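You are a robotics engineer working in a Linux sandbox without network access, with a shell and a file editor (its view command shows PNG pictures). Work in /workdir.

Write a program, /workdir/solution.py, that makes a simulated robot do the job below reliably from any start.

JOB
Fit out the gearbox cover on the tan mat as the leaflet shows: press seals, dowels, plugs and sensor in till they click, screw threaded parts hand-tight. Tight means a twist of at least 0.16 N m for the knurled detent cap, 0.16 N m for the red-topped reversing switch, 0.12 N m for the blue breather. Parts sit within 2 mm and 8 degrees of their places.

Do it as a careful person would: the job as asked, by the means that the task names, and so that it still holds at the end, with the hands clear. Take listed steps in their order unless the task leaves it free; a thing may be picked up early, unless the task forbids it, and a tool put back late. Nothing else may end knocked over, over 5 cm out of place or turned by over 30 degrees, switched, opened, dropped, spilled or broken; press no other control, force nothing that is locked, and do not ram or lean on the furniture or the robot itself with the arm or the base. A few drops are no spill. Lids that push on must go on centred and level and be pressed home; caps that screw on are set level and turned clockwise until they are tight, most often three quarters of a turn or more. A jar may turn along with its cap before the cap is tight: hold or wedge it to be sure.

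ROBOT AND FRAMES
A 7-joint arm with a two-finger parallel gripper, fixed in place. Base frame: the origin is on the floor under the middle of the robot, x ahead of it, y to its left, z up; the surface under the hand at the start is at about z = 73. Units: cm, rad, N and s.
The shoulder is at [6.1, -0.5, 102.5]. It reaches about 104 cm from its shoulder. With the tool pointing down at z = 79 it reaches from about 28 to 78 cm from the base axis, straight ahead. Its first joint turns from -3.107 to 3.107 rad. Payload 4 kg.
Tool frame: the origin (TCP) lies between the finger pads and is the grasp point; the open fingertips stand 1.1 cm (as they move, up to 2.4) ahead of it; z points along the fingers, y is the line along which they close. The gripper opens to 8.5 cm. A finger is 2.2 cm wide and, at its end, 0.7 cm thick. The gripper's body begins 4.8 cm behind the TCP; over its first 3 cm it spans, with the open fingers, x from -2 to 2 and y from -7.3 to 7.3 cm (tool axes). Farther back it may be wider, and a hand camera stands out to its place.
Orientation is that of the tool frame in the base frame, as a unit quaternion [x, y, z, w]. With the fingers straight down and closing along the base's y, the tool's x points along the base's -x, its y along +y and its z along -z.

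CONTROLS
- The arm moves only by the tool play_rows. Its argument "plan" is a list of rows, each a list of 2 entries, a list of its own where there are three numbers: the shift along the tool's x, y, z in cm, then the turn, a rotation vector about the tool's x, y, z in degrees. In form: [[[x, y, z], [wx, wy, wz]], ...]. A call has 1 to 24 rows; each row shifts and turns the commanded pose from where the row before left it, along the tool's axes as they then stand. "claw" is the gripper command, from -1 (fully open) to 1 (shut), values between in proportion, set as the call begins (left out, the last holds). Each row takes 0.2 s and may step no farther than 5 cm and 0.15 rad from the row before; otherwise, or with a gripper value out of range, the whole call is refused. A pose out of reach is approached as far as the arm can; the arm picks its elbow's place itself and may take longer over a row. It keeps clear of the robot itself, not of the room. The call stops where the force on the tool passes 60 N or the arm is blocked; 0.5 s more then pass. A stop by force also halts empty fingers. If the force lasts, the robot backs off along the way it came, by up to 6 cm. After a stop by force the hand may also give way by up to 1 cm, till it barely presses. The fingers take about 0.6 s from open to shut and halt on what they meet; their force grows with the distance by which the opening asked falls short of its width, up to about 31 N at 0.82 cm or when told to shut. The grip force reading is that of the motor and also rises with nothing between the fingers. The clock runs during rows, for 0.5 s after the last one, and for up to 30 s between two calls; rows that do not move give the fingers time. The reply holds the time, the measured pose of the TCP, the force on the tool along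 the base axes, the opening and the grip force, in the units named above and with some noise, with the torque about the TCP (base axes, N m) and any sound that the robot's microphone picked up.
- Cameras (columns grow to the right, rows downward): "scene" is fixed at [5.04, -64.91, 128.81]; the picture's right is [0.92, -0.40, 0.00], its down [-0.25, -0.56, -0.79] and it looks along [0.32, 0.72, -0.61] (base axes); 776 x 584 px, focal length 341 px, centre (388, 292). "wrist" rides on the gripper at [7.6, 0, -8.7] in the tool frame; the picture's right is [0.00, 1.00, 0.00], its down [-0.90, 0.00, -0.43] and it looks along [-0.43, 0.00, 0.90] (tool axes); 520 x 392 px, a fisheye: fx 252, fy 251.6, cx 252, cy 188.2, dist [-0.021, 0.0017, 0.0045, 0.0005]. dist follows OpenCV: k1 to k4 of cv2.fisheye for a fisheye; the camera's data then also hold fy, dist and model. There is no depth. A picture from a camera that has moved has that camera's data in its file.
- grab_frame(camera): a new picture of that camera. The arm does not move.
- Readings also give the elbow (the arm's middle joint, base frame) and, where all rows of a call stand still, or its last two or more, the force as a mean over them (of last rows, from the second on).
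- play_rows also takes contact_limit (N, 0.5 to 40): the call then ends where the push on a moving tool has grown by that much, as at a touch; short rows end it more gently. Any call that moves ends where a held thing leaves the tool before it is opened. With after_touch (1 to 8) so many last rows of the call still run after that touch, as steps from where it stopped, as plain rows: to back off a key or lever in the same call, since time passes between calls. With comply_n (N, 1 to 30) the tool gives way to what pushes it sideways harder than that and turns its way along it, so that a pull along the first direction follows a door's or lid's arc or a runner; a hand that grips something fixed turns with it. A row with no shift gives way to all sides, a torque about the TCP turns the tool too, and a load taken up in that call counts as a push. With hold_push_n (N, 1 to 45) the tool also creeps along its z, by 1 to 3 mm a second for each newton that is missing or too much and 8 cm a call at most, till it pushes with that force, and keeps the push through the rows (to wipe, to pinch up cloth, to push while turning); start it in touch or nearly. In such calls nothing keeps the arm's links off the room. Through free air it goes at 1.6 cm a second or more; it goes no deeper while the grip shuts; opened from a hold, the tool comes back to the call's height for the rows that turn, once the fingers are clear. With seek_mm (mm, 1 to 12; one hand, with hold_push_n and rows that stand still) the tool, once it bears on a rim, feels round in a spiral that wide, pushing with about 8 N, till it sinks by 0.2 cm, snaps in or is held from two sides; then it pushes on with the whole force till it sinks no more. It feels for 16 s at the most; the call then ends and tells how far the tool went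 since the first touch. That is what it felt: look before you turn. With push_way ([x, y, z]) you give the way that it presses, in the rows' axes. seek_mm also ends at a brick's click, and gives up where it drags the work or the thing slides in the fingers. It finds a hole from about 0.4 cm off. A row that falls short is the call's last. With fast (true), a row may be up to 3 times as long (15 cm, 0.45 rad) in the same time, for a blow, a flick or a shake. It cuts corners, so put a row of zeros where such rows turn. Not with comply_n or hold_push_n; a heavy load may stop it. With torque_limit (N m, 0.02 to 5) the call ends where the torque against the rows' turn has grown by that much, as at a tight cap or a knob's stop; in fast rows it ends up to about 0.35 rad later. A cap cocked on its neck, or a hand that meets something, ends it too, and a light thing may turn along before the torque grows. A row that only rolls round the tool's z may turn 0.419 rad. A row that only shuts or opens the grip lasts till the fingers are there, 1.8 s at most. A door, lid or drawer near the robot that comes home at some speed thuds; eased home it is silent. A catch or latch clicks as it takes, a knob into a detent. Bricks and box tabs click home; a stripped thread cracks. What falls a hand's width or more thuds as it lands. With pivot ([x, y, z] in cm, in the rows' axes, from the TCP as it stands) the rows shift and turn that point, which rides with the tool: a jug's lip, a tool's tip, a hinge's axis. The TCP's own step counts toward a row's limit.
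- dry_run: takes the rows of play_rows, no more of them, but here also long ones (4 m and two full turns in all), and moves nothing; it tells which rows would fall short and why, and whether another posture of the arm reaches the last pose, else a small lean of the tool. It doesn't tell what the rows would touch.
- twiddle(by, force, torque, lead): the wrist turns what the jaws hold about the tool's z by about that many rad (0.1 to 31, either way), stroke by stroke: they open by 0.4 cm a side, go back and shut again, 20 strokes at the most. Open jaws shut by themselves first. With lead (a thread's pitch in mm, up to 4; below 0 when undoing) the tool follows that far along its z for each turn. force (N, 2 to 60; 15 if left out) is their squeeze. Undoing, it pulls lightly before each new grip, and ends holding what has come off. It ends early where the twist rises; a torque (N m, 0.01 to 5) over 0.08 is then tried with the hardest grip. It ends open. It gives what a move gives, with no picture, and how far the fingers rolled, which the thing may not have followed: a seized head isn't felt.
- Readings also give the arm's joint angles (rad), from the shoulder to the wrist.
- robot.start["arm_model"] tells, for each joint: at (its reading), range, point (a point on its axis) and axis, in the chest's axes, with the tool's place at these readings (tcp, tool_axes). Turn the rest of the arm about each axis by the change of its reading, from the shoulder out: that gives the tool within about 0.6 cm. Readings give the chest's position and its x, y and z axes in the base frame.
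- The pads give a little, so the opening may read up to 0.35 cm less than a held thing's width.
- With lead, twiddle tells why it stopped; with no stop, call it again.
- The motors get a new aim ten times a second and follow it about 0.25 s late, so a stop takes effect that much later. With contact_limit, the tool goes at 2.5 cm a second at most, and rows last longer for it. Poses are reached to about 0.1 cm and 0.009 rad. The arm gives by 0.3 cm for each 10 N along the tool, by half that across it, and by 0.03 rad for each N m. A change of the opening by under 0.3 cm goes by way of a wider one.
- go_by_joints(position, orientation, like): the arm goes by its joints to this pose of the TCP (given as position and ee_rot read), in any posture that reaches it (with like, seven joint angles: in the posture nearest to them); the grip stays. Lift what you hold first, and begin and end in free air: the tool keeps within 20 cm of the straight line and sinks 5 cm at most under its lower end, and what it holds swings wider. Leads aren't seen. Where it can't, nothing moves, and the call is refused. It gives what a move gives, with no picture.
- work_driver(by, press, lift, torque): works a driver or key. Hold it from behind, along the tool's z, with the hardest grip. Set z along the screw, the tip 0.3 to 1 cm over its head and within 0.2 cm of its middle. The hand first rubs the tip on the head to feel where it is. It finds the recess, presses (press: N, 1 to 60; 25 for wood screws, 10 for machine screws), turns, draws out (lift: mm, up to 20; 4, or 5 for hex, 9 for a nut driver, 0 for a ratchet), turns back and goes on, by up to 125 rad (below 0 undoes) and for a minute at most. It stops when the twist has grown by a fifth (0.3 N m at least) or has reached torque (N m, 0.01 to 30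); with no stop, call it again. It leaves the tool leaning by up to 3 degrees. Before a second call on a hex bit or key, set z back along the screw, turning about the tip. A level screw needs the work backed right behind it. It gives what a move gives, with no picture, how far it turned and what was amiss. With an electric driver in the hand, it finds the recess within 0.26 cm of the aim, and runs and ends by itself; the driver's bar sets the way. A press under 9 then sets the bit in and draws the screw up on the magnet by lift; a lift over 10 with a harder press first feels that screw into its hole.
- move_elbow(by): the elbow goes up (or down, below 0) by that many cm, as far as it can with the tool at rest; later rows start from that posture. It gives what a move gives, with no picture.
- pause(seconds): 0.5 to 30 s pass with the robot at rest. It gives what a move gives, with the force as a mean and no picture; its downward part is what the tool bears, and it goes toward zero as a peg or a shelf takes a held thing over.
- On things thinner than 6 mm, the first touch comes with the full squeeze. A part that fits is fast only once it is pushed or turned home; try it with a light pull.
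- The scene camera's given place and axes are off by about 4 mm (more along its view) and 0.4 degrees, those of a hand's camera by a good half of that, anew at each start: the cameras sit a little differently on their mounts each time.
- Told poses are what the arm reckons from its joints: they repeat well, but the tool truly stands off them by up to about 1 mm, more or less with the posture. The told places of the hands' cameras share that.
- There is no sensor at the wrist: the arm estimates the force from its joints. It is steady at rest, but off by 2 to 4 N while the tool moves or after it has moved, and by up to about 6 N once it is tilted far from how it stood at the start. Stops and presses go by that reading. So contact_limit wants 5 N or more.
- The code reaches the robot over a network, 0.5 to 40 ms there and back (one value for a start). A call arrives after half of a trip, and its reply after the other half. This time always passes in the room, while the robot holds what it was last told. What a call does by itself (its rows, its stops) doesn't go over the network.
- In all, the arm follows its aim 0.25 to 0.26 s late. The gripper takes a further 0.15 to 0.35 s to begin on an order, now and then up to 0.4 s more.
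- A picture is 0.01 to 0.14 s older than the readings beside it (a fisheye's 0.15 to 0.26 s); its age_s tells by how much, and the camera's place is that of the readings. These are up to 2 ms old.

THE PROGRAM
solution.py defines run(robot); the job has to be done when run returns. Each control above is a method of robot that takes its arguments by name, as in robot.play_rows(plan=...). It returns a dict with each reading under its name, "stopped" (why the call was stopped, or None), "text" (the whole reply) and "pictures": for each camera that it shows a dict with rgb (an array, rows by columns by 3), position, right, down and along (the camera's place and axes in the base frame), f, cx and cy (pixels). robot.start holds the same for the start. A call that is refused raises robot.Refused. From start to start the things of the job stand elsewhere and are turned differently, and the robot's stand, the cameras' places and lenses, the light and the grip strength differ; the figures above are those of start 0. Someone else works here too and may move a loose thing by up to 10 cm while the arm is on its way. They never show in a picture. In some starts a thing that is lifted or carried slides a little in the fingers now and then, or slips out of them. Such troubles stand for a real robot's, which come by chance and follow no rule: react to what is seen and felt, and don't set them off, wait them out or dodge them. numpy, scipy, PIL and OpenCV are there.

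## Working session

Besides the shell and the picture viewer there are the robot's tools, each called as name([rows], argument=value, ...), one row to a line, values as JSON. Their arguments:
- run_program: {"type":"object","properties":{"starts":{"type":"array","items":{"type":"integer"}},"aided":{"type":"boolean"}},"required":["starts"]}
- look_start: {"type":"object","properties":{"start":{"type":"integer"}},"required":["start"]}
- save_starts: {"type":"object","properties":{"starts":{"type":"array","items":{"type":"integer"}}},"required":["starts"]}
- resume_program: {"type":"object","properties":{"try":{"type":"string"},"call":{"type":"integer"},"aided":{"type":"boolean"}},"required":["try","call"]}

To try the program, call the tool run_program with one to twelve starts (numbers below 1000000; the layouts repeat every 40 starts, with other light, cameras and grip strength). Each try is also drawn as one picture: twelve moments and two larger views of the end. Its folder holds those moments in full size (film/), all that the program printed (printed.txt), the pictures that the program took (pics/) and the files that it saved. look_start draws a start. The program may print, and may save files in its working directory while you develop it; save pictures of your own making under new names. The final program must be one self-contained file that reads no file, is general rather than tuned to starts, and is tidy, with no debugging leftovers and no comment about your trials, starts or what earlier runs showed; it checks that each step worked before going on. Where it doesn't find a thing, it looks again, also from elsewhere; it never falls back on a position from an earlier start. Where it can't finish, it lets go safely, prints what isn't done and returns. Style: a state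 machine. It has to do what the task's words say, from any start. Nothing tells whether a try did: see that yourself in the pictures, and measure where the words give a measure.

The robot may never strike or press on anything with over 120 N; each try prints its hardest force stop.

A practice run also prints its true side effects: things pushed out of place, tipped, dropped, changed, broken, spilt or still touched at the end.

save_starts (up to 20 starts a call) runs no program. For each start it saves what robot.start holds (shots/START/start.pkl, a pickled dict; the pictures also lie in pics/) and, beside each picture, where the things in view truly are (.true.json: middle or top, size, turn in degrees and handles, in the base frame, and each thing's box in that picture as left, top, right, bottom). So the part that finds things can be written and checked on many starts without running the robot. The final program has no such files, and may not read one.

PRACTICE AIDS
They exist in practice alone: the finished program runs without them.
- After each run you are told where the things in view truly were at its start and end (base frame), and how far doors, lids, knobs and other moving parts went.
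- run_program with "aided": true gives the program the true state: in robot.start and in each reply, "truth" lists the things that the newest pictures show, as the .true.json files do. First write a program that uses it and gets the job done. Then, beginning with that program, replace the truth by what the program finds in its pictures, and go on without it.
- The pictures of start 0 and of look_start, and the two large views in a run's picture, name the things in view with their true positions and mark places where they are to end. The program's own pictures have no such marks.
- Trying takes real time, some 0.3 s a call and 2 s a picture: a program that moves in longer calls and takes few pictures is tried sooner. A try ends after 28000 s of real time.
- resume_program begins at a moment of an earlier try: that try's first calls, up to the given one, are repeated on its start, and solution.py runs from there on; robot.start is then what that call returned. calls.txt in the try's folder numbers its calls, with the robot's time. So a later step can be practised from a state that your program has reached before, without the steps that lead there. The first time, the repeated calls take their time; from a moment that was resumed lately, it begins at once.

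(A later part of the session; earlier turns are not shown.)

run_program(starts=[160,161,162,163,165,167,170,172,177,179], aided=true)

```text
start 160: the program ran to its end; ended at 2863 s after 1338 calls; force stops 0; side effects: none; picture: runs/020_start160/film.png
truly, at the start (base frame, cm): large ball bearing middle [46.5, 58.1, 73.8], turned -171.0 degrees; small ball bearing middle [64.5, -4.9, 73.7], turned 30.0 degrees; detent plunger middle [86.3, 13.6, 74.9], turned -114.0 degrees; green detent spring middle [70.8, -12.5, 74.3], turned 12.0 degrees; large oil seal middle [20.9, 37.3, 73.6], turned 114.0 degrees; small oil seal middle [79.1, 5.3, 73.6], turned 24.0 degrees; hollow dowel middle [44.3, 36.1, 74.1], turned -95.0 degrees; hollow dowel middle [32.4, 22.1, 74.1], turned 98.0 degrees; yellow port plug middle [42.1, 19.3, 73.8], turned -78.0 degrees; yellow port plug middle [31.7, 41.0, 73.8], turned -158.0 degrees; yellow port plug middle [46.9, 13.5, 73.8], turned 157.0 degrees; knurled detent cap middle [39.5, 38.7, 74.3], turned -180.0 degrees; black speed sensor middle [76.9, -6.7, 75.2], turned 143.0 degrees; red-topped reversing switch middle [75.4, 0.2, 74.6], turned 139.0 degrees; blue breather middle [88.0, 4.0, 74.7], turned 161.0 degrees
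truly, at the end (base frame, cm): large ball bearing middle [52.0, 29.1, 77.0], turned 160.0 degrees; small ball bearing middle [59.4, 26.3, 76.9], turned 69.0 degrees; large oil seal middle [52.0, 29.1, 77.5], turned -170.0 degrees; small oil seal middle [59.4, 26.3, 77.5], turned 1.0 degrees; hollow dowel middle [71.2, 17.9, 77.3], turned -106.0 degrees; hollow dowel middle [45.1, 27.6, 77.3], turned 93.0 degrees; yellow port plug middle [58.3, 31.7, 77.3], turned -43.0 degrees; yellow port plug middle [53.2, 20.4, 77.3], turned -39.0 degrees; yellow port plug middle [48.9, 23.5, 77.3], turned 179.0 degrees; knurled detent cap middle [64.9, 23.1, 79.2], turned -172.0 degrees; black speed sensor middle [58.8, 18.4, 78.6], turned -44.0 degrees; red-topped reversing switch middle [40.3, 35.8, 74.6], turned -143.0 degrees; blue breather middle [65.9, 16.7, 78.8], turned 172.0 degrees; gearbox cover leaflet middle [70.0, 41.6, 86.3], turned -43.0 degrees
Not done: red-topped reversing switch (switch): it took too many tries.

start 161: the program ran to its end; ended at 2109 s after 951 calls; force stops 1, the hardest at 64 N; side effects: none; picture: runs/020_start161/film.png
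truly, at the start (base frame, cm): large ball bearing middle [60.0, 34.1, 73.8], turned 115.0 degrees; small ball bearing middle [58.9, -17.2, 73.7], turned -168.0 degrees; detent plunger middle [37.4, -7.4, 74.9], turned -143.0 degrees; green detent spring middle [36.7, -23.5, 74.3], turned 92.0 degrees; large oil seal middle [46.1, 35.7, 73.6], turned 37.0 degrees; small oil seal middle [38.0, -15.7, 73.6], turned -19.0 degrees; hollow dowel middle [57.8, 28.1, 74.1], turned 60.0 degrees; hollow dowel middle [50.3, -16.0, 74.1], turned -162.0 degrees; yellow port plug middle [37.9, 28.6, 73.8], turned -10.0 degrees; yellow port plug middle [51.0, 23.0, 73.8], turned 96.0 degrees; yellow port plug middle [37.4, 17.2, 73.8], turned -101.0 degrees; knurled detent cap middle [32.9, 4.4, 74.3], turned 95.0 degrees; black speed sensor middle [65.7, -28.4, 75.2], turned 103.0 degrees; red-topped reversing switch middle [44.5, -31.9, 74.6], turned 86.0 degrees; blue breather middle [38.7, 0.9, 74.7], turned -151.0 degrees; gearbox cover leaflet middle [73.6, 0.0, 86.3], turned -90.0 degrees
truly, at the end (base frame, cm): large ball bearing middle [52.4, 8.8, 77.0], turned 101.0 degrees; small ball bearing middle [55.6, 1.6, 76.9], turned -67.0 degrees; detent plunger middle [37.2, -4.5, 73.6], turned 163.0 degrees; green detent spring middle [36.7, -23.5, 74.3], turned 92.0 degrees; large oil seal middle [52.4, 8.8, 77.5], turned -150.0 degrees; small oil seal middle [55.6, 1.6, 77.5], turned -8.0 degrees; hollow dowel middle [53.7, -15.9, 74.1], turned -17.0 degrees; hollow dowel middle [46.4, 12.7, 77.3], turned 141.0 degrees; yellow port plug middle [46.2, 7.0, 77.3], turned -45.0 degrees; yellow port plug middle [58.6, 6.2, 77.3], turned 103.0 degrees; yellow port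 plug middle [47.0, 1.8, 77.3], turned -46.0 degrees; knurled detent cap middle [32.8, 4.4, 74.3], turned 94.0 degrees; black speed sensor middle [49.6, -3.6, 78.6], turned -89.0 degrees; red-topped reversing switch middle [47.0, -11.2, 78.4], turned -11.0 degrees; blue breather middle [53.4, -9.8, 78.8], turned 65.0 degrees; gearbox cover leaflet middle [73.6, 0.0, 86.3], turned -90.0 degrees
truly, parts that move: left side bench drawer slides from 0 (shut) to 365 (open) mm: 0 at the start, 0 to 0 on the way, 0 at the end
Not done: detent plunger (detent): the hand has no room to take it.
Not done: green detent spring (detent): the part below it is not in.
Not done: knurled detent cap (detent): the part below it is not in.
Not done: hollow dowel (dowel 2): the hand has no room to take it.

start 162: the program ran to its end; ended at 2606 s after 1342 calls; force stops 0; side effects: none; picture: runs/020_start162/film.png
truly, at the start (base frame, cm): large ball bearing middle [37.3, 48.1, 73.8], turned -151.0 degrees; small ball bearing middle [52.5, 4.4, 73.7], turned 62.0 degrees; detent plunger middle [81.8, 23.1, 74.9], turned -150.0 degrees; green detent spring middle [66.5, 8.7, 74.3], turned -50.0 degrees; large oil seal middle [29.0, 53.7, 73.6], turned -176.0 degrees; small oil seal middle [62.5, -4.1, 73.6], turned 154.0 degrees; hollow dowel middle [26.4, 23.7, 74.1], turned -110.0 degrees; hollow dowel middle [32.4, 30.1, 74.1], turned -129.0 degrees; yellow port plug middle [29.0, 33.5, 73.8], turned 1.0 degrees; yellow port plug middle [29.8, 43.2, 73.8], turned 123.0 degrees; yellow port plug middle [24.8, 47.3, 73.8], turned 70.0 degrees; knurled detent cap middle [34.1, 24.4, 74.3], turned -135.0 degrees; black speed sensor middle [58.3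, 14.0, 75.2], turned 171.0 degrees; red-topped reversing switch middle [65.7, 3.1, 74.6], turned 69.0 degrees; blue breather middle [38.0, 16.7, 74.7], turned -76.0 degrees; gearbox cover leaflet middle [63.3, 49.2, 86.3], turned -46.0 degrees
truly, at the end (base frame, cm): large ball bearing middle [45.0, 36.2, 77.0], turned -168.0 degrees; small ball bearing middle [52.3, 33.4, 76.9], turned 85.0 degrees; detent plunger middle [57.9, 30.1, 78.1], turned -95.0 degrees; green detent spring middle [57.9, 30.1, 78.5], turned 136.0 degrees; large oil seal middle [45.0, 36.2, 77.5], turned 168.0 degrees; small oil seal middle [52.3, 33.4, 77.5], turned 59.0 degrees; hollow dowel middle [38.0, 34.7, 77.3], turned -113.0 degrees; hollow dowel middle [64.2, 25.0, 77.3], turned 16.0 degrees; yellow port plug middle [51.2, 38.7, 77.3], turned -18.0 degrees; yellow port plug middle [46.1, 27.4, 77.3], turned 42.0 degrees; yellow port plug middle [41.9, 30.5, 77.3], turned 10.0 degrees; knurled detent cap middle [55.4, 5.3, 74.5], turned 82.0 degrees; black speed sensor middle [51.8, 25.4, 78.6], turned -44.0 degrees; red-topped reversing switch middle [55.3, 18.2, 78.4], turned -94.0 degrees; blue breather middle [58.8, 23.7, 78.8], turned -73.0 degrees; gearbox cover leaflet middle [63.3, 49.2, 86.3], turned -46.0 degrees
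Not done: small oil seal (small): it was not found.
Not done: knurled detent cap (detent): it took too many tries.

start 163: the program ran to its end; ended at 2084 s after 951 calls; force stops 0; side effects: none; picture: runs/020_start163/film.png
truly, at the start (base frame, cm): large ball bearing middle [60.9, 5.4, 73.8], turned -150.0 degrees; small ball bearing middle [39.5, -28.7, 73.7], turned -177.0 degrees; detent plunger middle [46.9, -50.2, 74.9], turned 158.0 degrees; green detent spring middle [59.1, -36.0, 74.3], turned 111.0 degrees; large oil seal middle [41.8, 15.9, 73.6], turned 32.0 degrees; small oil seal middle [58.0, -52.1, 73.6], turned -88.0 degrees; hollow dowel middle [44.5, -19.1, 74.1], turned -15.0 degrees; hollow dowel middle [40.9, -47.8, 74.1], turned 70.0 degrees; yellow port plug middle [80.8, 5.8, 73.8], turned 72.0 degrees; yellow port plug middle [50.7, 16.7, 73.8], turned -77.0 degrees; yellow port plug middle [43.3, -12.1, 73.8], turned -59.0 degrees; knurled detent cap middle [48.3, 8.1, 74.3], turned 7.0 degrees; black speed sensor middle [38.8, -36.9, 75.2], turned 173.0 degrees; red-topped reversing switch middle [44.6, -38.3, 74.6], turned 152.0 degrees; blue breather middle [62.5, -43.4, 74.7], turned -16.0 degrees; bronze planet bush middle [42.0, 25.0, 74.2], turned 125.0 degrees
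truly, at the end (base frame, cm): large ball bearing middle [57.4, -11.2, 77.0], turned -178.0 degrees; small ball bearing middle [60.6, -18.4, 76.9], turned 146.0 degrees; large oil seal middle [57.4, -11.2, 77.5], turned -47.0 degrees; small oil seal middle [60.6, -18.4, 77.5], turned -52.0 degrees; hollow dowel middle [60.8, -14.7, 76.9], turned 40.0 degrees; hollow dowel middle [40.9, -47.8, 74.1], turned 70.0 degrees; yellow port plug middle [51.2, -13.0, 77.3], turned 53.0 degrees; yellow port plug middle [54.9, -26.1, 77.5], turned 172.0 degrees; yellow port plug middle [63.6, -13.8, 77.3], turned -25.0 degrees; knurled detent cap middle [62.2, -24.6, 79.2], turned -20.0 degrees; black speed sensor middle [54.6, -23.6, 78.6], turned -90.0 degrees; red-topped reversing switch middle [52.0, -31.2, 78.4], turned 150.0 degrees; blue breather middle [58.4, -29.8, 78.8], turned -5.0 degrees; gearbox cover leaflet middle [77.9, -28.0, 86.3], turned -91.0 degrees
Not done: hollow dowel (dowel 1): the hand has no room to take it.
Not done: hollow dowel (dowel 2): the hand has no room to take it.
Not done: yellow port plug (port 3): the hand has no room to take it.

start 165: the program ran to its end; ended at 2249 s after 1090 calls; force stops 0; side effects: none; picture: runs/020_start165/film.png
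truly, at the start (base frame, cm): large ball bearing middle [46.4, 41.2, 73.8], turned 157.0 degrees; small ball bearing middle [53.6, 4.4, 73.7], turned -133.0 degrees; detent plunger middle [61.3, 0.4, 74.9], turned -70.0 degrees; green detent spring middle [72.4, -3.4, 74.3], turned -79.0 degrees; large oil seal middle [39.7, 47.1, 73.6], turned -5.0 degrees; small oil seal middle [71.2, -11.6, 73.6], turned 170.0 degrees; hollow dowel middle [48.8, 12.0, 74.1], turned 180.0 degrees; hollow dowel middle [64.7, -4.9, 74.1], turned -43.0 degrees; yellow port plug middle [38.0, 22.5, 73.8], turned -143.0 degrees; yellow port plug middle [42.5, 16.9, 73.8], turned 127.0 degrees; yellow port plug middle [32.7, 40.5, 73.8], turned -120.0 degrees; knurled detent cap middle [28.1, 36.1, 74.3], turned 171.0 degrees; black speed sensor middle [66.6, 1.6, 75.2], turned -129.0 degrees; red-topped reversing switch middle [84.9, 13.4, 74.6], turned 66.0 degrees; blue breather middle [88.1, 6.9, 74.7], turned 70.0 degrees; bronze planet bush middle [15.6, 43.8, 74.2], turned 170.0 degrees
truly, at the end (base frame, cm): large ball bearing middle [52.0, 29.1, 77.0], turned 127.0 degrees; small ball bearing middle [59.4, 26.3, 76.9], turned -110.0 degrees; large oil seal middle [52.0, 29.1, 77.5], turned -107.0 degrees; small oil seal middle [59.4, 26.3, 77.6], turned 57.0 degrees; hollow dowel middle [71.2, 17.9, 77.3], turned 179.0 degrees; hollow dowel middle [45.1, 27.7, 77.3], turned 3.0 degrees; yellow port plug middle [58.3, 31.7, 77.3], turned -148.0 degrees; yellow port plug middle [48.9, 23.5, 77.3], turned -125.0 degrees; yellow port plug middle [53.2, 20.4, 77.3], turned -128.0 degrees; knurled detent cap middle [64.9, 23.1, 79.2], turned 136.0 degrees; black speed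 sensor middle [58.8, 18.4, 78.6], turned -45.0 degrees; red-topped reversing switch middle [62.4, 11.2, 78.4], turned 17.0 degrees; blue breather middle [65.9, 16.7, 78.8], turned 53.0 degrees; gearbox cover leaflet middle [73.2, 37.9, 86.3], turned -45.0 degrees
Not done: small oil seal (small): it was not found.

start 167: the program ran to its end; ended at 1974 s after 929 calls; force stops 0; side effects: ec detent cap on the floor; picture: runs/020_start167/film.png
truly, at the start (base frame, cm): large ball bearing middle [49.8, 46.2, 73.8], turned -124.0 degrees; small ball bearing middle [79.7, -0.6, 73.7], turned -54.0 degrees; detent plunger middle [89.8, 6.4, 74.9], turned -18.0 degrees; green detent spring middle [47.2, 6.1, 74.3], turned 52.0 degrees; large oil seal middle [40.1, 41.2, 73.6], turned 90.0 degrees; small oil seal middle [75.7, -7.2, 73.6], turned 161.0 degrees; hollow dowel middle [59.1, 7.4, 74.1], turned -107.0 degrees; hollow dowel middle [88.0, 9.9, 74.1], turned 15.0 degrees; yellow port plug middle [54.9, 51.0, 73.8], turned -74.0 degrees; yellow port plug middle [58.7, -3.2, 73.8], turned -97.0 degrees; yellow port plug middle [53.1, 8.5, 73.8], turned 54.0 degrees; knurled detent cap middle [31.0, 37.5, 74.3], turned -86.0 degrees; black speed sensor middle [69.2, -17.2, 75.2], turned 78.0 degrees; red-topped reversing switch middle [66.8, -8.0, 74.6], turned -54.0 degrees; blue breather middle [63.5, 1.3, 74.7], turned -155.0 degrees
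truly, at the end (base frame, cm): large ball bearing middle [55.6, 25.5, 77.0], turned -143.0 degrees; small ball bearing middle [62.9, 22.8, 76.9], turned -4.0 degrees; detent plunger middle [68.5, 19.5, 78.1], turned -110.0 degrees; green detent spring middle [68.5, 19.5, 78.5], turned 59.0 degrees; large oil seal middle [55.6, 25.6, 77.5], turned 105.0 degrees; small oil seal middle [62.9, 22.8, 77.5], turned -168.0 degrees; hollow dowel middle [60.3, 26.1, 76.9], turned 81.0 degrees; hollow dowel middle [88.0, 9.9, 74.1], turned 15.0 degrees; yellow port plug middle [52.5, 19.9, 77.3], turned -156.0 degrees; yellow port plug middle [56.7, 16.8, 77.3], turned -124.0 degrees; yellow port plug middle [61.8, 28.1, 77.3], turned 100.0 degrees; black speed sensor middle [62.4, 14.8, 78.6], turned -45.0 degrees; red-topped reversing switch middle [65.9, 7.6, 78.4], turned 14.0 degrees; blue breather middle [69.4, 13.1, 78.8], turned 85.0 degrees; gearbox cover leaflet middle [76.4, 34.5, 86.3], turned -48.0 degrees
Not done: knurled detent cap (detent): it was not found.
Not done: hollow dowel (dowel 1): the hand has no room to take it.
Not done: hollow dowel (dowel 2): the hand has no room to take it.

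start 170: the program ran to its end; ended at 1768 s after 877 calls; force stops 0; side effects: none; picture: runs/020_start170/film.png
truly, at the start (base frame, cm): large ball bearing middle [48.3, 72.4, 73.8], turned -34.0 degrees; small ball bearing middle [65.7, 10.0, 73.7], turned -28.0 degrees; detent plunger middle [68.1, 1.6, 74.9], turned -98.0 degrees; green detent spring middle [39.3, 33.6, 74.3], turned -77.0 degrees; large oil seal middle [27.9, 52.5, 73.6], turned 6.0 degrees; small oil seal middle [58.0, 15.8, 73.6], turned -146.0 degrees; hollow dowel middle [42.1, 27.3, 74.1], turned -63.0 degrees; hollow dowel middle [45.5, 22.6, 74.1], turned -10.0 degrees; yellow port plug middle [33.8, 60.6, 73.8], turned -23.0 degrees; yellow port plug middle [33.5, 37.1, 73.8], turned -178.0 degrees; yellow port plug middle [46.0, 60.4, 73.8], turned -68.0 degrees; knurled detent cap middle [43.7, 53.4, 74.3], turned -36.0 degrees; black speed sensor middle [49.8, 25.1, 75.2], turned 172.0 degrees; red-topped reversing switch middle [81.8, 18.7, 74.6], turned 114.0 degrees; blue breather middle [78.0, 14.7, 74.7], turned -157.0 degrees; bronze planet bush middle [15.6, 58.0, 74.2], turned 170.0 degrees
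truly, at the end (base frame, cm): large ball bearing middle [52.1, 43.2, 77.0], turned -64.0 degrees; small ball bearing middle [59.4, 40.4, 76.9], turned 28.0 degrees; large oil seal middle [52.1, 43.3, 77.5], turned -21.0 degrees; small oil seal middle [59.4, 40.4, 77.5], turned -146.0 degrees; hollow dowel middle [45.0, 41.8, 77.3], turned -51.0 degrees; hollow dowel middle [71.2, 32.0, 77.3], turned 85.0 degrees; yellow port plug middle [58.3, 45.8, 77.3], turned -31.0 degrees; yellow port plug middle [53.2, 34.5, 77.3], turned 93.0 degrees; yellow port plug middle [48.9, 37.6, 77.3], turned -83.0 degrees; knurled detent cap middle [64.9, 37.2, 79.2], turned -46.0 degrees; black speed sensor middle [58.8, 32.5, 78.6], turned -44.0 degrees; red-topped reversing switch middle [62.4, 25.3, 78.4], turned 89.0 degrees; blue breather middle [65.9, 30.8, 78.8], turned -150.0 degrees; gearbox cover leaflet middle [74.3, 51.0, 86.3], turned -47.0 degrees
All parts are fitted.

start 172: the program ran to its end; ended at 1970 s after 957 calls; force stops 0; side effects: none; picture: runs/020_start172/film.png
truly, at the start (base frame, cm): large ball bearing middle [51.7, 42.1, 73.8], turned 6.0 degrees; small ball bearing middle [46.8, -1.9, 73.7], turned -121.0 degrees; detent plunger middle [54.3, -15.8, 74.9], turned -16.0 degrees; green detent spring middle [51.0, 16.1, 74.3], turned 45.0 degrees; large oil seal middle [50.8, 32.3, 73.6], turned -180.0 degrees; small oil seal middle [80.4, -17.2, 73.6], turned 83.0 degrees; hollow dowel middle [48.6, 3.3, 74.1], turned -172.0 degrees; hollow dowel middle [68.5, 27.9, 74.1], turned 110.0 degrees; yellow port plug middle [76.5, 42.5, 73.8], turned 2.0 degrees; yellow port plug middle [49.0, 10.7, 73.8], turned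 166.0 degrees; yellow port plug middle [43.9, -8.0, 73.8], turned 38.0 degrees; knurled detent cap middle [65.5, 34.0, 74.3], turned -142.0 degrees; black speed sensor middle [70.9, -21.6, 75.2], turned -56.0 degrees; red-topped reversing switch middle [65.4, -18.6, 74.6], turned -85.0 degrees; blue breather middle [49.2, -9.7, 74.7], turned 99.0 degrees
truly, at the end (base frame, cm): large ball bearing middle [62.4, 18.8, 77.0], turned -29.0 degrees; detent plunger middle [58.4, 1.4, 76.8], turned 111.0 degrees; green detent spring middle [50.9, 16.0, 74.3], turned 45.0 degrees; large oil seal middle [62.4, 18.8, 77.5], turned 154.0 degrees; small oil seal middle [65.6, 11.6, 77.5], turned 89.0 degrees; hollow dowel middle [68.0, -2.7, 77.3], turned 54.0 degrees; hollow dowel middle [56.4, 22.7, 77.3], turned 64.0 degrees; yellow port plug middle [57.0, 11.8, 77.3], turned -91.0 degrees; yellow port plug middle [56.2, 17.0, 77.3], turned 168.0 degrees; yellow port plug middle [68.6, 16.2, 77.3], turned 65.0 degrees; knurled detent cap middle [65.5, 34.0, 74.3], turned -142.0 degrees; black speed sensor middle [59.6, 6.4, 78.6], turned -90.0 degrees; red-topped reversing switch middle [57.0, -1.2, 78.4], turned -55.0 degrees; blue breather middle [63.4, 0.2, 78.8], turned -124.0 degrees; gearbox cover leaflet middle [83.6, 10.0, 86.3], turned -90.0 degrees
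Not done: detent plunger (detent): it was not found.
Not done: green detent spring (detent): the part below it is not in.
Not done: knurled detent cap (detent): the part below it is not in.

start 177: the program ran to its end; ended at 2845 s after 1340 calls; force stops 1, the hardest at 60 N; side effects: none; picture: runs/020_start177/film.png
truly, at the start (base frame, cm): large ball bearing middle [36.6, 49.4, 73.8], turned 90.0 degrees; small ball bearing middle [74.5, 4.3, 73.7], turned 76.0 degrees; detent plunger middle [41.2, 19.3, 74.9], turned -157.0 degrees; green detent spring middle [38.2, 23.6, 74.3], turned -21.0 degrees; large oil seal middle [39.7, 61.8, 73.6], turned 46.0 degrees; small oil seal middle [66.0, -0.3, 73.6], turned 65.0 degrees; hollow dowel middle [27.8, 39.0, 74.1], turned -97.0 degrees; hollow dowel middle [52.8, 15.6, 74.1], turned -44.0 degrees; yellow port plug middle [39.5, 28.0, 73.8], turned 136.0 degrees; yellow port plug middle [41.0, 39.1, 73.8], turned -164.0 degrees; yellow port plug middle [27.1, 49.0, 73.8], turned 162.0 degrees; knurled detent cap middle [33.5, 41.8, 74.3], turned 159.0 degrees; black speed sensor middle [54.6, 10.0, 75.2], turned -11.0 degrees; red-topped reversing switch middle [50.2, 19.3, 74.6], turned 167.0 degrees; blue breather middle [62.8, 9.6, 74.7], turned 72.0 degrees; gearbox cover leaflet middle [71.7, 45.5, 86.3], turned -45.0 degrees
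truly, at the end (base frame, cm): large ball bearing middle [52.0, 36.2, 77.0], turned 69.0 degrees; small ball bearing middle [59.4, 33.3, 76.9], turned 92.0 degrees; detent plunger middle [64.9, 30.1, 78.1], turned -160.0 degrees; green detent spring middle [65.0, 30.1, 78.5], turned -50.0 degrees; large oil seal middle [52.1, 36.2, 77.5], turned 98.0 degrees; small oil seal middle [59.4, 33.4, 77.5], turned -127.0 degrees; hollow dowel middle [45.1, 34.7, 77.3], turned -115.0 degrees; hollow dowel middle [71.2, 24.9, 77.3], turned -73.0 degrees; yellow port plug middle [58.3, 38.7, 77.3], turned 148.0 degrees; yellow port plug middle [48.9, 30.5, 77.3], turned 111.0 degrees; knurled detent cap middle [75.4, 23.6, 74.3], turned 169.0 degrees; black speed sensor middle [58.8, 25.4, 78.6], turned -45.0 degrees; red-topped reversing switch middle [62.4, 18.2, 78.4], turned -156.0 degrees; blue breather middle [65.9, 23.7, 78.8], turned 89.0 degrees; gearbox cover leaflet middle [71.7, 45.5, 86.3], turned -45.0 degrees; sun shaft bearing middle [31.8, 65.0, 73.6], turned -128.0 degrees
Not done: knurled detent cap (detent): it took too many tries.
Not done: yellow port plug (port 3): it was not found.

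start 179: the program ran to its end; ended at 3187 s after 1428 calls; force stops 0; side effects: none; picture: runs/020_start179/film.png
truly, at the start (base frame, cm): large ball bearing middle [56.9, 55.3, 73.8], turned -80.0 degrees; small ball bearing middle [96.7, 9.6, 73.7], turned -5.0 degrees; detent plunger middle [50.2, 20.7, 74.9], turned -143.0 degrees; green detent spring middle [56.0, 41.6, 74.3], turned -122.0 degrees; large oil seal middle [39.1, 37.2, 73.6], turned 118.0 degrees; small oil seal middle [72.9, -7.2, 73.6], turned 120.0 degrees; hollow dowel middle [48.0, 13.1, 74.1], turned 114.0 degrees; hollow dowel middle [80.8, 1.8, 74.1], turned 39.0 degrees; yellow port plug middle [46.7, 23.6, 73.8], turned -128.0 degrees; yellow port plug middle [53.8, 46.3, 73.8], turned -47.0 degrees; yellow port plug middle [59.1, 3.8, 73.8], turned 4.0 degrees; knurled detent cap middle [48.4, 35.1, 74.3], turned -23.0 degrees; black speed sensor middle [62.7, 10.1, 75.2], turned -31.0 degrees; red-topped reversing switch middle [65.0, -2.5, 74.6], turned -175.0 degrees; blue breather middle [75.2, 8.5, 74.1], turned -104.0 degrees; bronze planet bush middle [22.6, 43.8, 74.2], turned 170.0 degrees
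truly, at the end (base frame, cm): large ball bearing middle [59.2, 29.1, 77.0], turned -33.0 degrees; small ball bearing middle [66.5, 26.3, 76.9], turned 10.0 degrees; large oil seal middle [59.1, 29.1, 77.5], turned 99.0 degrees; small oil seal middle [43.0, 42.7, 73.6], turned 106.0 degrees; hollow dowel middle [52.1, 27.6, 77.3], turned 129.0 degrees; hollow dowel middle [78.3, 17.9, 77.3], turned -180.0 degrees; yellow port plug middle [56.0, 23.5, 77.3], turned -42.0 degrees; yellow port plug middle [65.3, 31.7, 77.3], turned -63.0 degrees; yellow port plug middle [60.2, 20.4, 77.3], turned -3.0 degrees; knurled detent cap middle [72.0, 23.1, 79.2], turned -105.0 degrees; black speed sensor middle [65.9, 18.4, 78.6], turned -45.0 degrees; red-topped reversing switch middle [69.4, 11.2, 78.4], turned -163.0 degrees; blue breather middle [73.0, 16.7, 78.8], turned -117.0 degrees; gearbox cover leaflet middle [81.3, 37.4, 86.3], turned -47.0 degrees
Not done: small oil seal (small): it took too many tries.
```

```bash
cd /workdir && python dev/drops.py 'runs/020_*' | cut -c1-175; grep -l REFUSED runs/020_*/log.txt
```

```text
== 020_start160
  e ball bearing @33 cover z77.4/13: re inspect OK .
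  l ball bearing @107 cover z74.2/163: OK .
  large oil seal @161 flip z73.6/180: insp re inspect OK .
  small oil seal @243 mat z73.6/0: insp OK .
   detent spring @357 cover z73.7/90: insp re inspect search OK .
  blue breather @477 mat z74.3/90: insp re inspect OK .
  versing switch @567 mat z74.6/49: (insp search)* approach <it took too many tries>
  hollow dowel @1081 mat z74.1/0: OK .
  llow port plug @1141 flip z74.5/90: OK .
  llow port plug @1202 flip z73.8/0: insp OK .
== 020_start161
  l ball bearing @84 cover z78.0/0: re inspect OK .
  large oil seal @164 flip z73.6/180: insp approach re inspect re inspect OK .
  detent plunger @318 cover z76.8/97: insp approach approach sweep <the hand has no room t>
  blue breather @353 cover z74.1/70: insp (re inspect)* OK .
  hollow dowel @541 cover z74.1/64: approach search approach pick search re inspect !60N@646 OK .
  llow port plug @733 flip z73.8/0: OK .
  llow port plug @796 flip z73.8/0: insp approach re inspect re inspect approach pick carry lost search insp re inspect OK .
== 020_start162
  large oil seal @81 cover z77.8/22: re inspect OK .
   detent spring @289 cover z73.7/90: insp re inspect search OK .
  led detent cap @389 mat z74.5/90: insp (OK out inspect)* approach pick carry lost search re (inspect OK out)* inspect approach <it took too many tries>
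  versing switch @944 cover z74.6/49: insp re inspect OK out inspect OK .
  hollow dowel @1118 cover z73.7/90: insp re inspect OK .
  llow port plug @1201 mat z73.8/0: insp OK .
  llow port plug @1290 mat z73.8/0: insp OK .
== 020_start163
  l ball bearing @83 mat z73.7/0: OK .
  large oil seal @142 mat z73.6/0: insp OK .
  small oil seal @209 cover z77.7/26: re inspect OK .
   detent spring @322 cover z77.5/0: re inspect search OK .
  k speed sensor @489 mat z74.8/90: insp (re inspect)* approach pick search insp approach pick search insp re inspect search insp re inspect OK .
  hollow dowel @747 cover z76.9/90: approach pick search approach pick search approach sweep <the hand has no room t>
  llow port plug @862 flip z74.5/90: OK .
  llow port plug @928 cover z77.5/55: approach sweep <the hand has no room t>
== 020_start165
  e ball bearing @32 cover z74.3/16: insp re approach pick carry lost search OK .
  large oil seal @156 flip z73.6/180: insp re inspect re inspect OK .
  detent plunger @330 cover z76.8/97: re inspect re inspect OK .
   detent spring @423 cover z73.7/90: insp re inspect search OK .
  hollow dowel @694 mat z73.7/90: approach pick carry lost search OK .
  llow port plug @838 flip z74.2/55: OK .
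  llow port plug @895 cover z77.3/0: approach sweep search re inspect OK .
  llow port plug @991 cover z79.0/0: re inspect approach pick carry lost search insp OK .
== 020_start167
  large oil seal @78 flip z73.6/180: insp (approach approach approach)* approach approach re inspect re inspect OK .
  detent plunger @264 cover z76.8/97: re inspect approach search re inspect OK .
  led detent cap @419 cover z3.4/127: <it was not found>
  blue breather @479 cover z77.4/90: (re inspect)* OK .
  versing switch @615 flip z74.3/90: insp re inspect OK .
  hollow dowel @737 cover z76.9/90: approach pick search approach sweep <the hand has no room t>
  llow port plug @813 cover z73.8/180: OK .
  llow port plug @877 flip z73.8/0: insp OK .
== 020_start170
  l ball bearing @74 cover z76.9/0: re inspect OK .
  small oil seal @171 flip z73.6/180: insp re inspect re inspect OK .
  detent plunger @292 cover z78.1/0: re inspect OK .
  versing switch @453 cover z77.8/0: re inspect OK .
  hollow dowel @586 mat z73.7/90: insp re inspect OK .
  llow port plug @677 cover z77.0/0: approach sweep search re inspect OK .
  llow port plug @773 flip z74.3/55: OK .
== 020_start172
  e ball bearing @32 cover z77.7/0: re inspect OK .
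  l ball bearing @106 cover z77.6/0: re inspect OK .
  large oil seal @178 mat z73.6/0: insp OK .
  small oil seal @240 cover z73.6/180: insp re inspect OK .
  detent plunger @336 cover z76.8/97: <it was not found>
  blue breather @397 mat z74.7/180: insp re inspect re inspect approach search insp re inspect re inspect OK .
  k speed sensor @603 mat z74.3/96: insp re inspect OK .
  hollow dowel @689 cover z76.9/90: approach pick search re inspect OK .
  llow port plug @893 cover z77.0/0: re inspect OK .
== 020_start177
  l ball bearing @59 cover z77.7/37: re inspect OK .
  large oil seal @141 flip z73.6/180: insp re inspect OK .
  small oil seal @227 flip z73.6/180: insp (re inspect)* OK .
   detent spring @415 mat z74.3/0: OK .
  led detent cap @466 cover z74.3/0: (insp search)* insp approach pick !60N@684 (search insp)* search approach <it took too many tries>
  hollow dowel @987 cover z75.1/90: re inspect OK .
  hollow dowel @1065 mat z73.7/90: insp re inspect OK .
  llow port plug @1156 flip z73.8/0: insp OK .
  llow port plug @1215 cover z77.3/0: OK .
== 020_start179
  e ball bearing @33 cover z77.6/19: re inspect OK .
  l ball bearing @107 mat z73.7/0: OK .
  small oil seal @185 cover z78.1/41: (re inspect)* approach <it took too many tries>
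   detent spring @671 cover z77.5/0: re inspect search OK .
  led detent cap @755 flip z74.3/0: insp re OK .
  blue breather @840 cover z74.8/119: insp (re inspect)* OK out inspect OK .
  hollow dowel @1083 cover z76.9/90: re inspect re inspect OK .
  llow port plug @1186 flip z73.8/180: OK .
  llow port plug @1242 flip z73.8/180: insp re inspect OK .
  llow port plug @1328 mat z73.8/180: insp re inspect re inspect OK .
```

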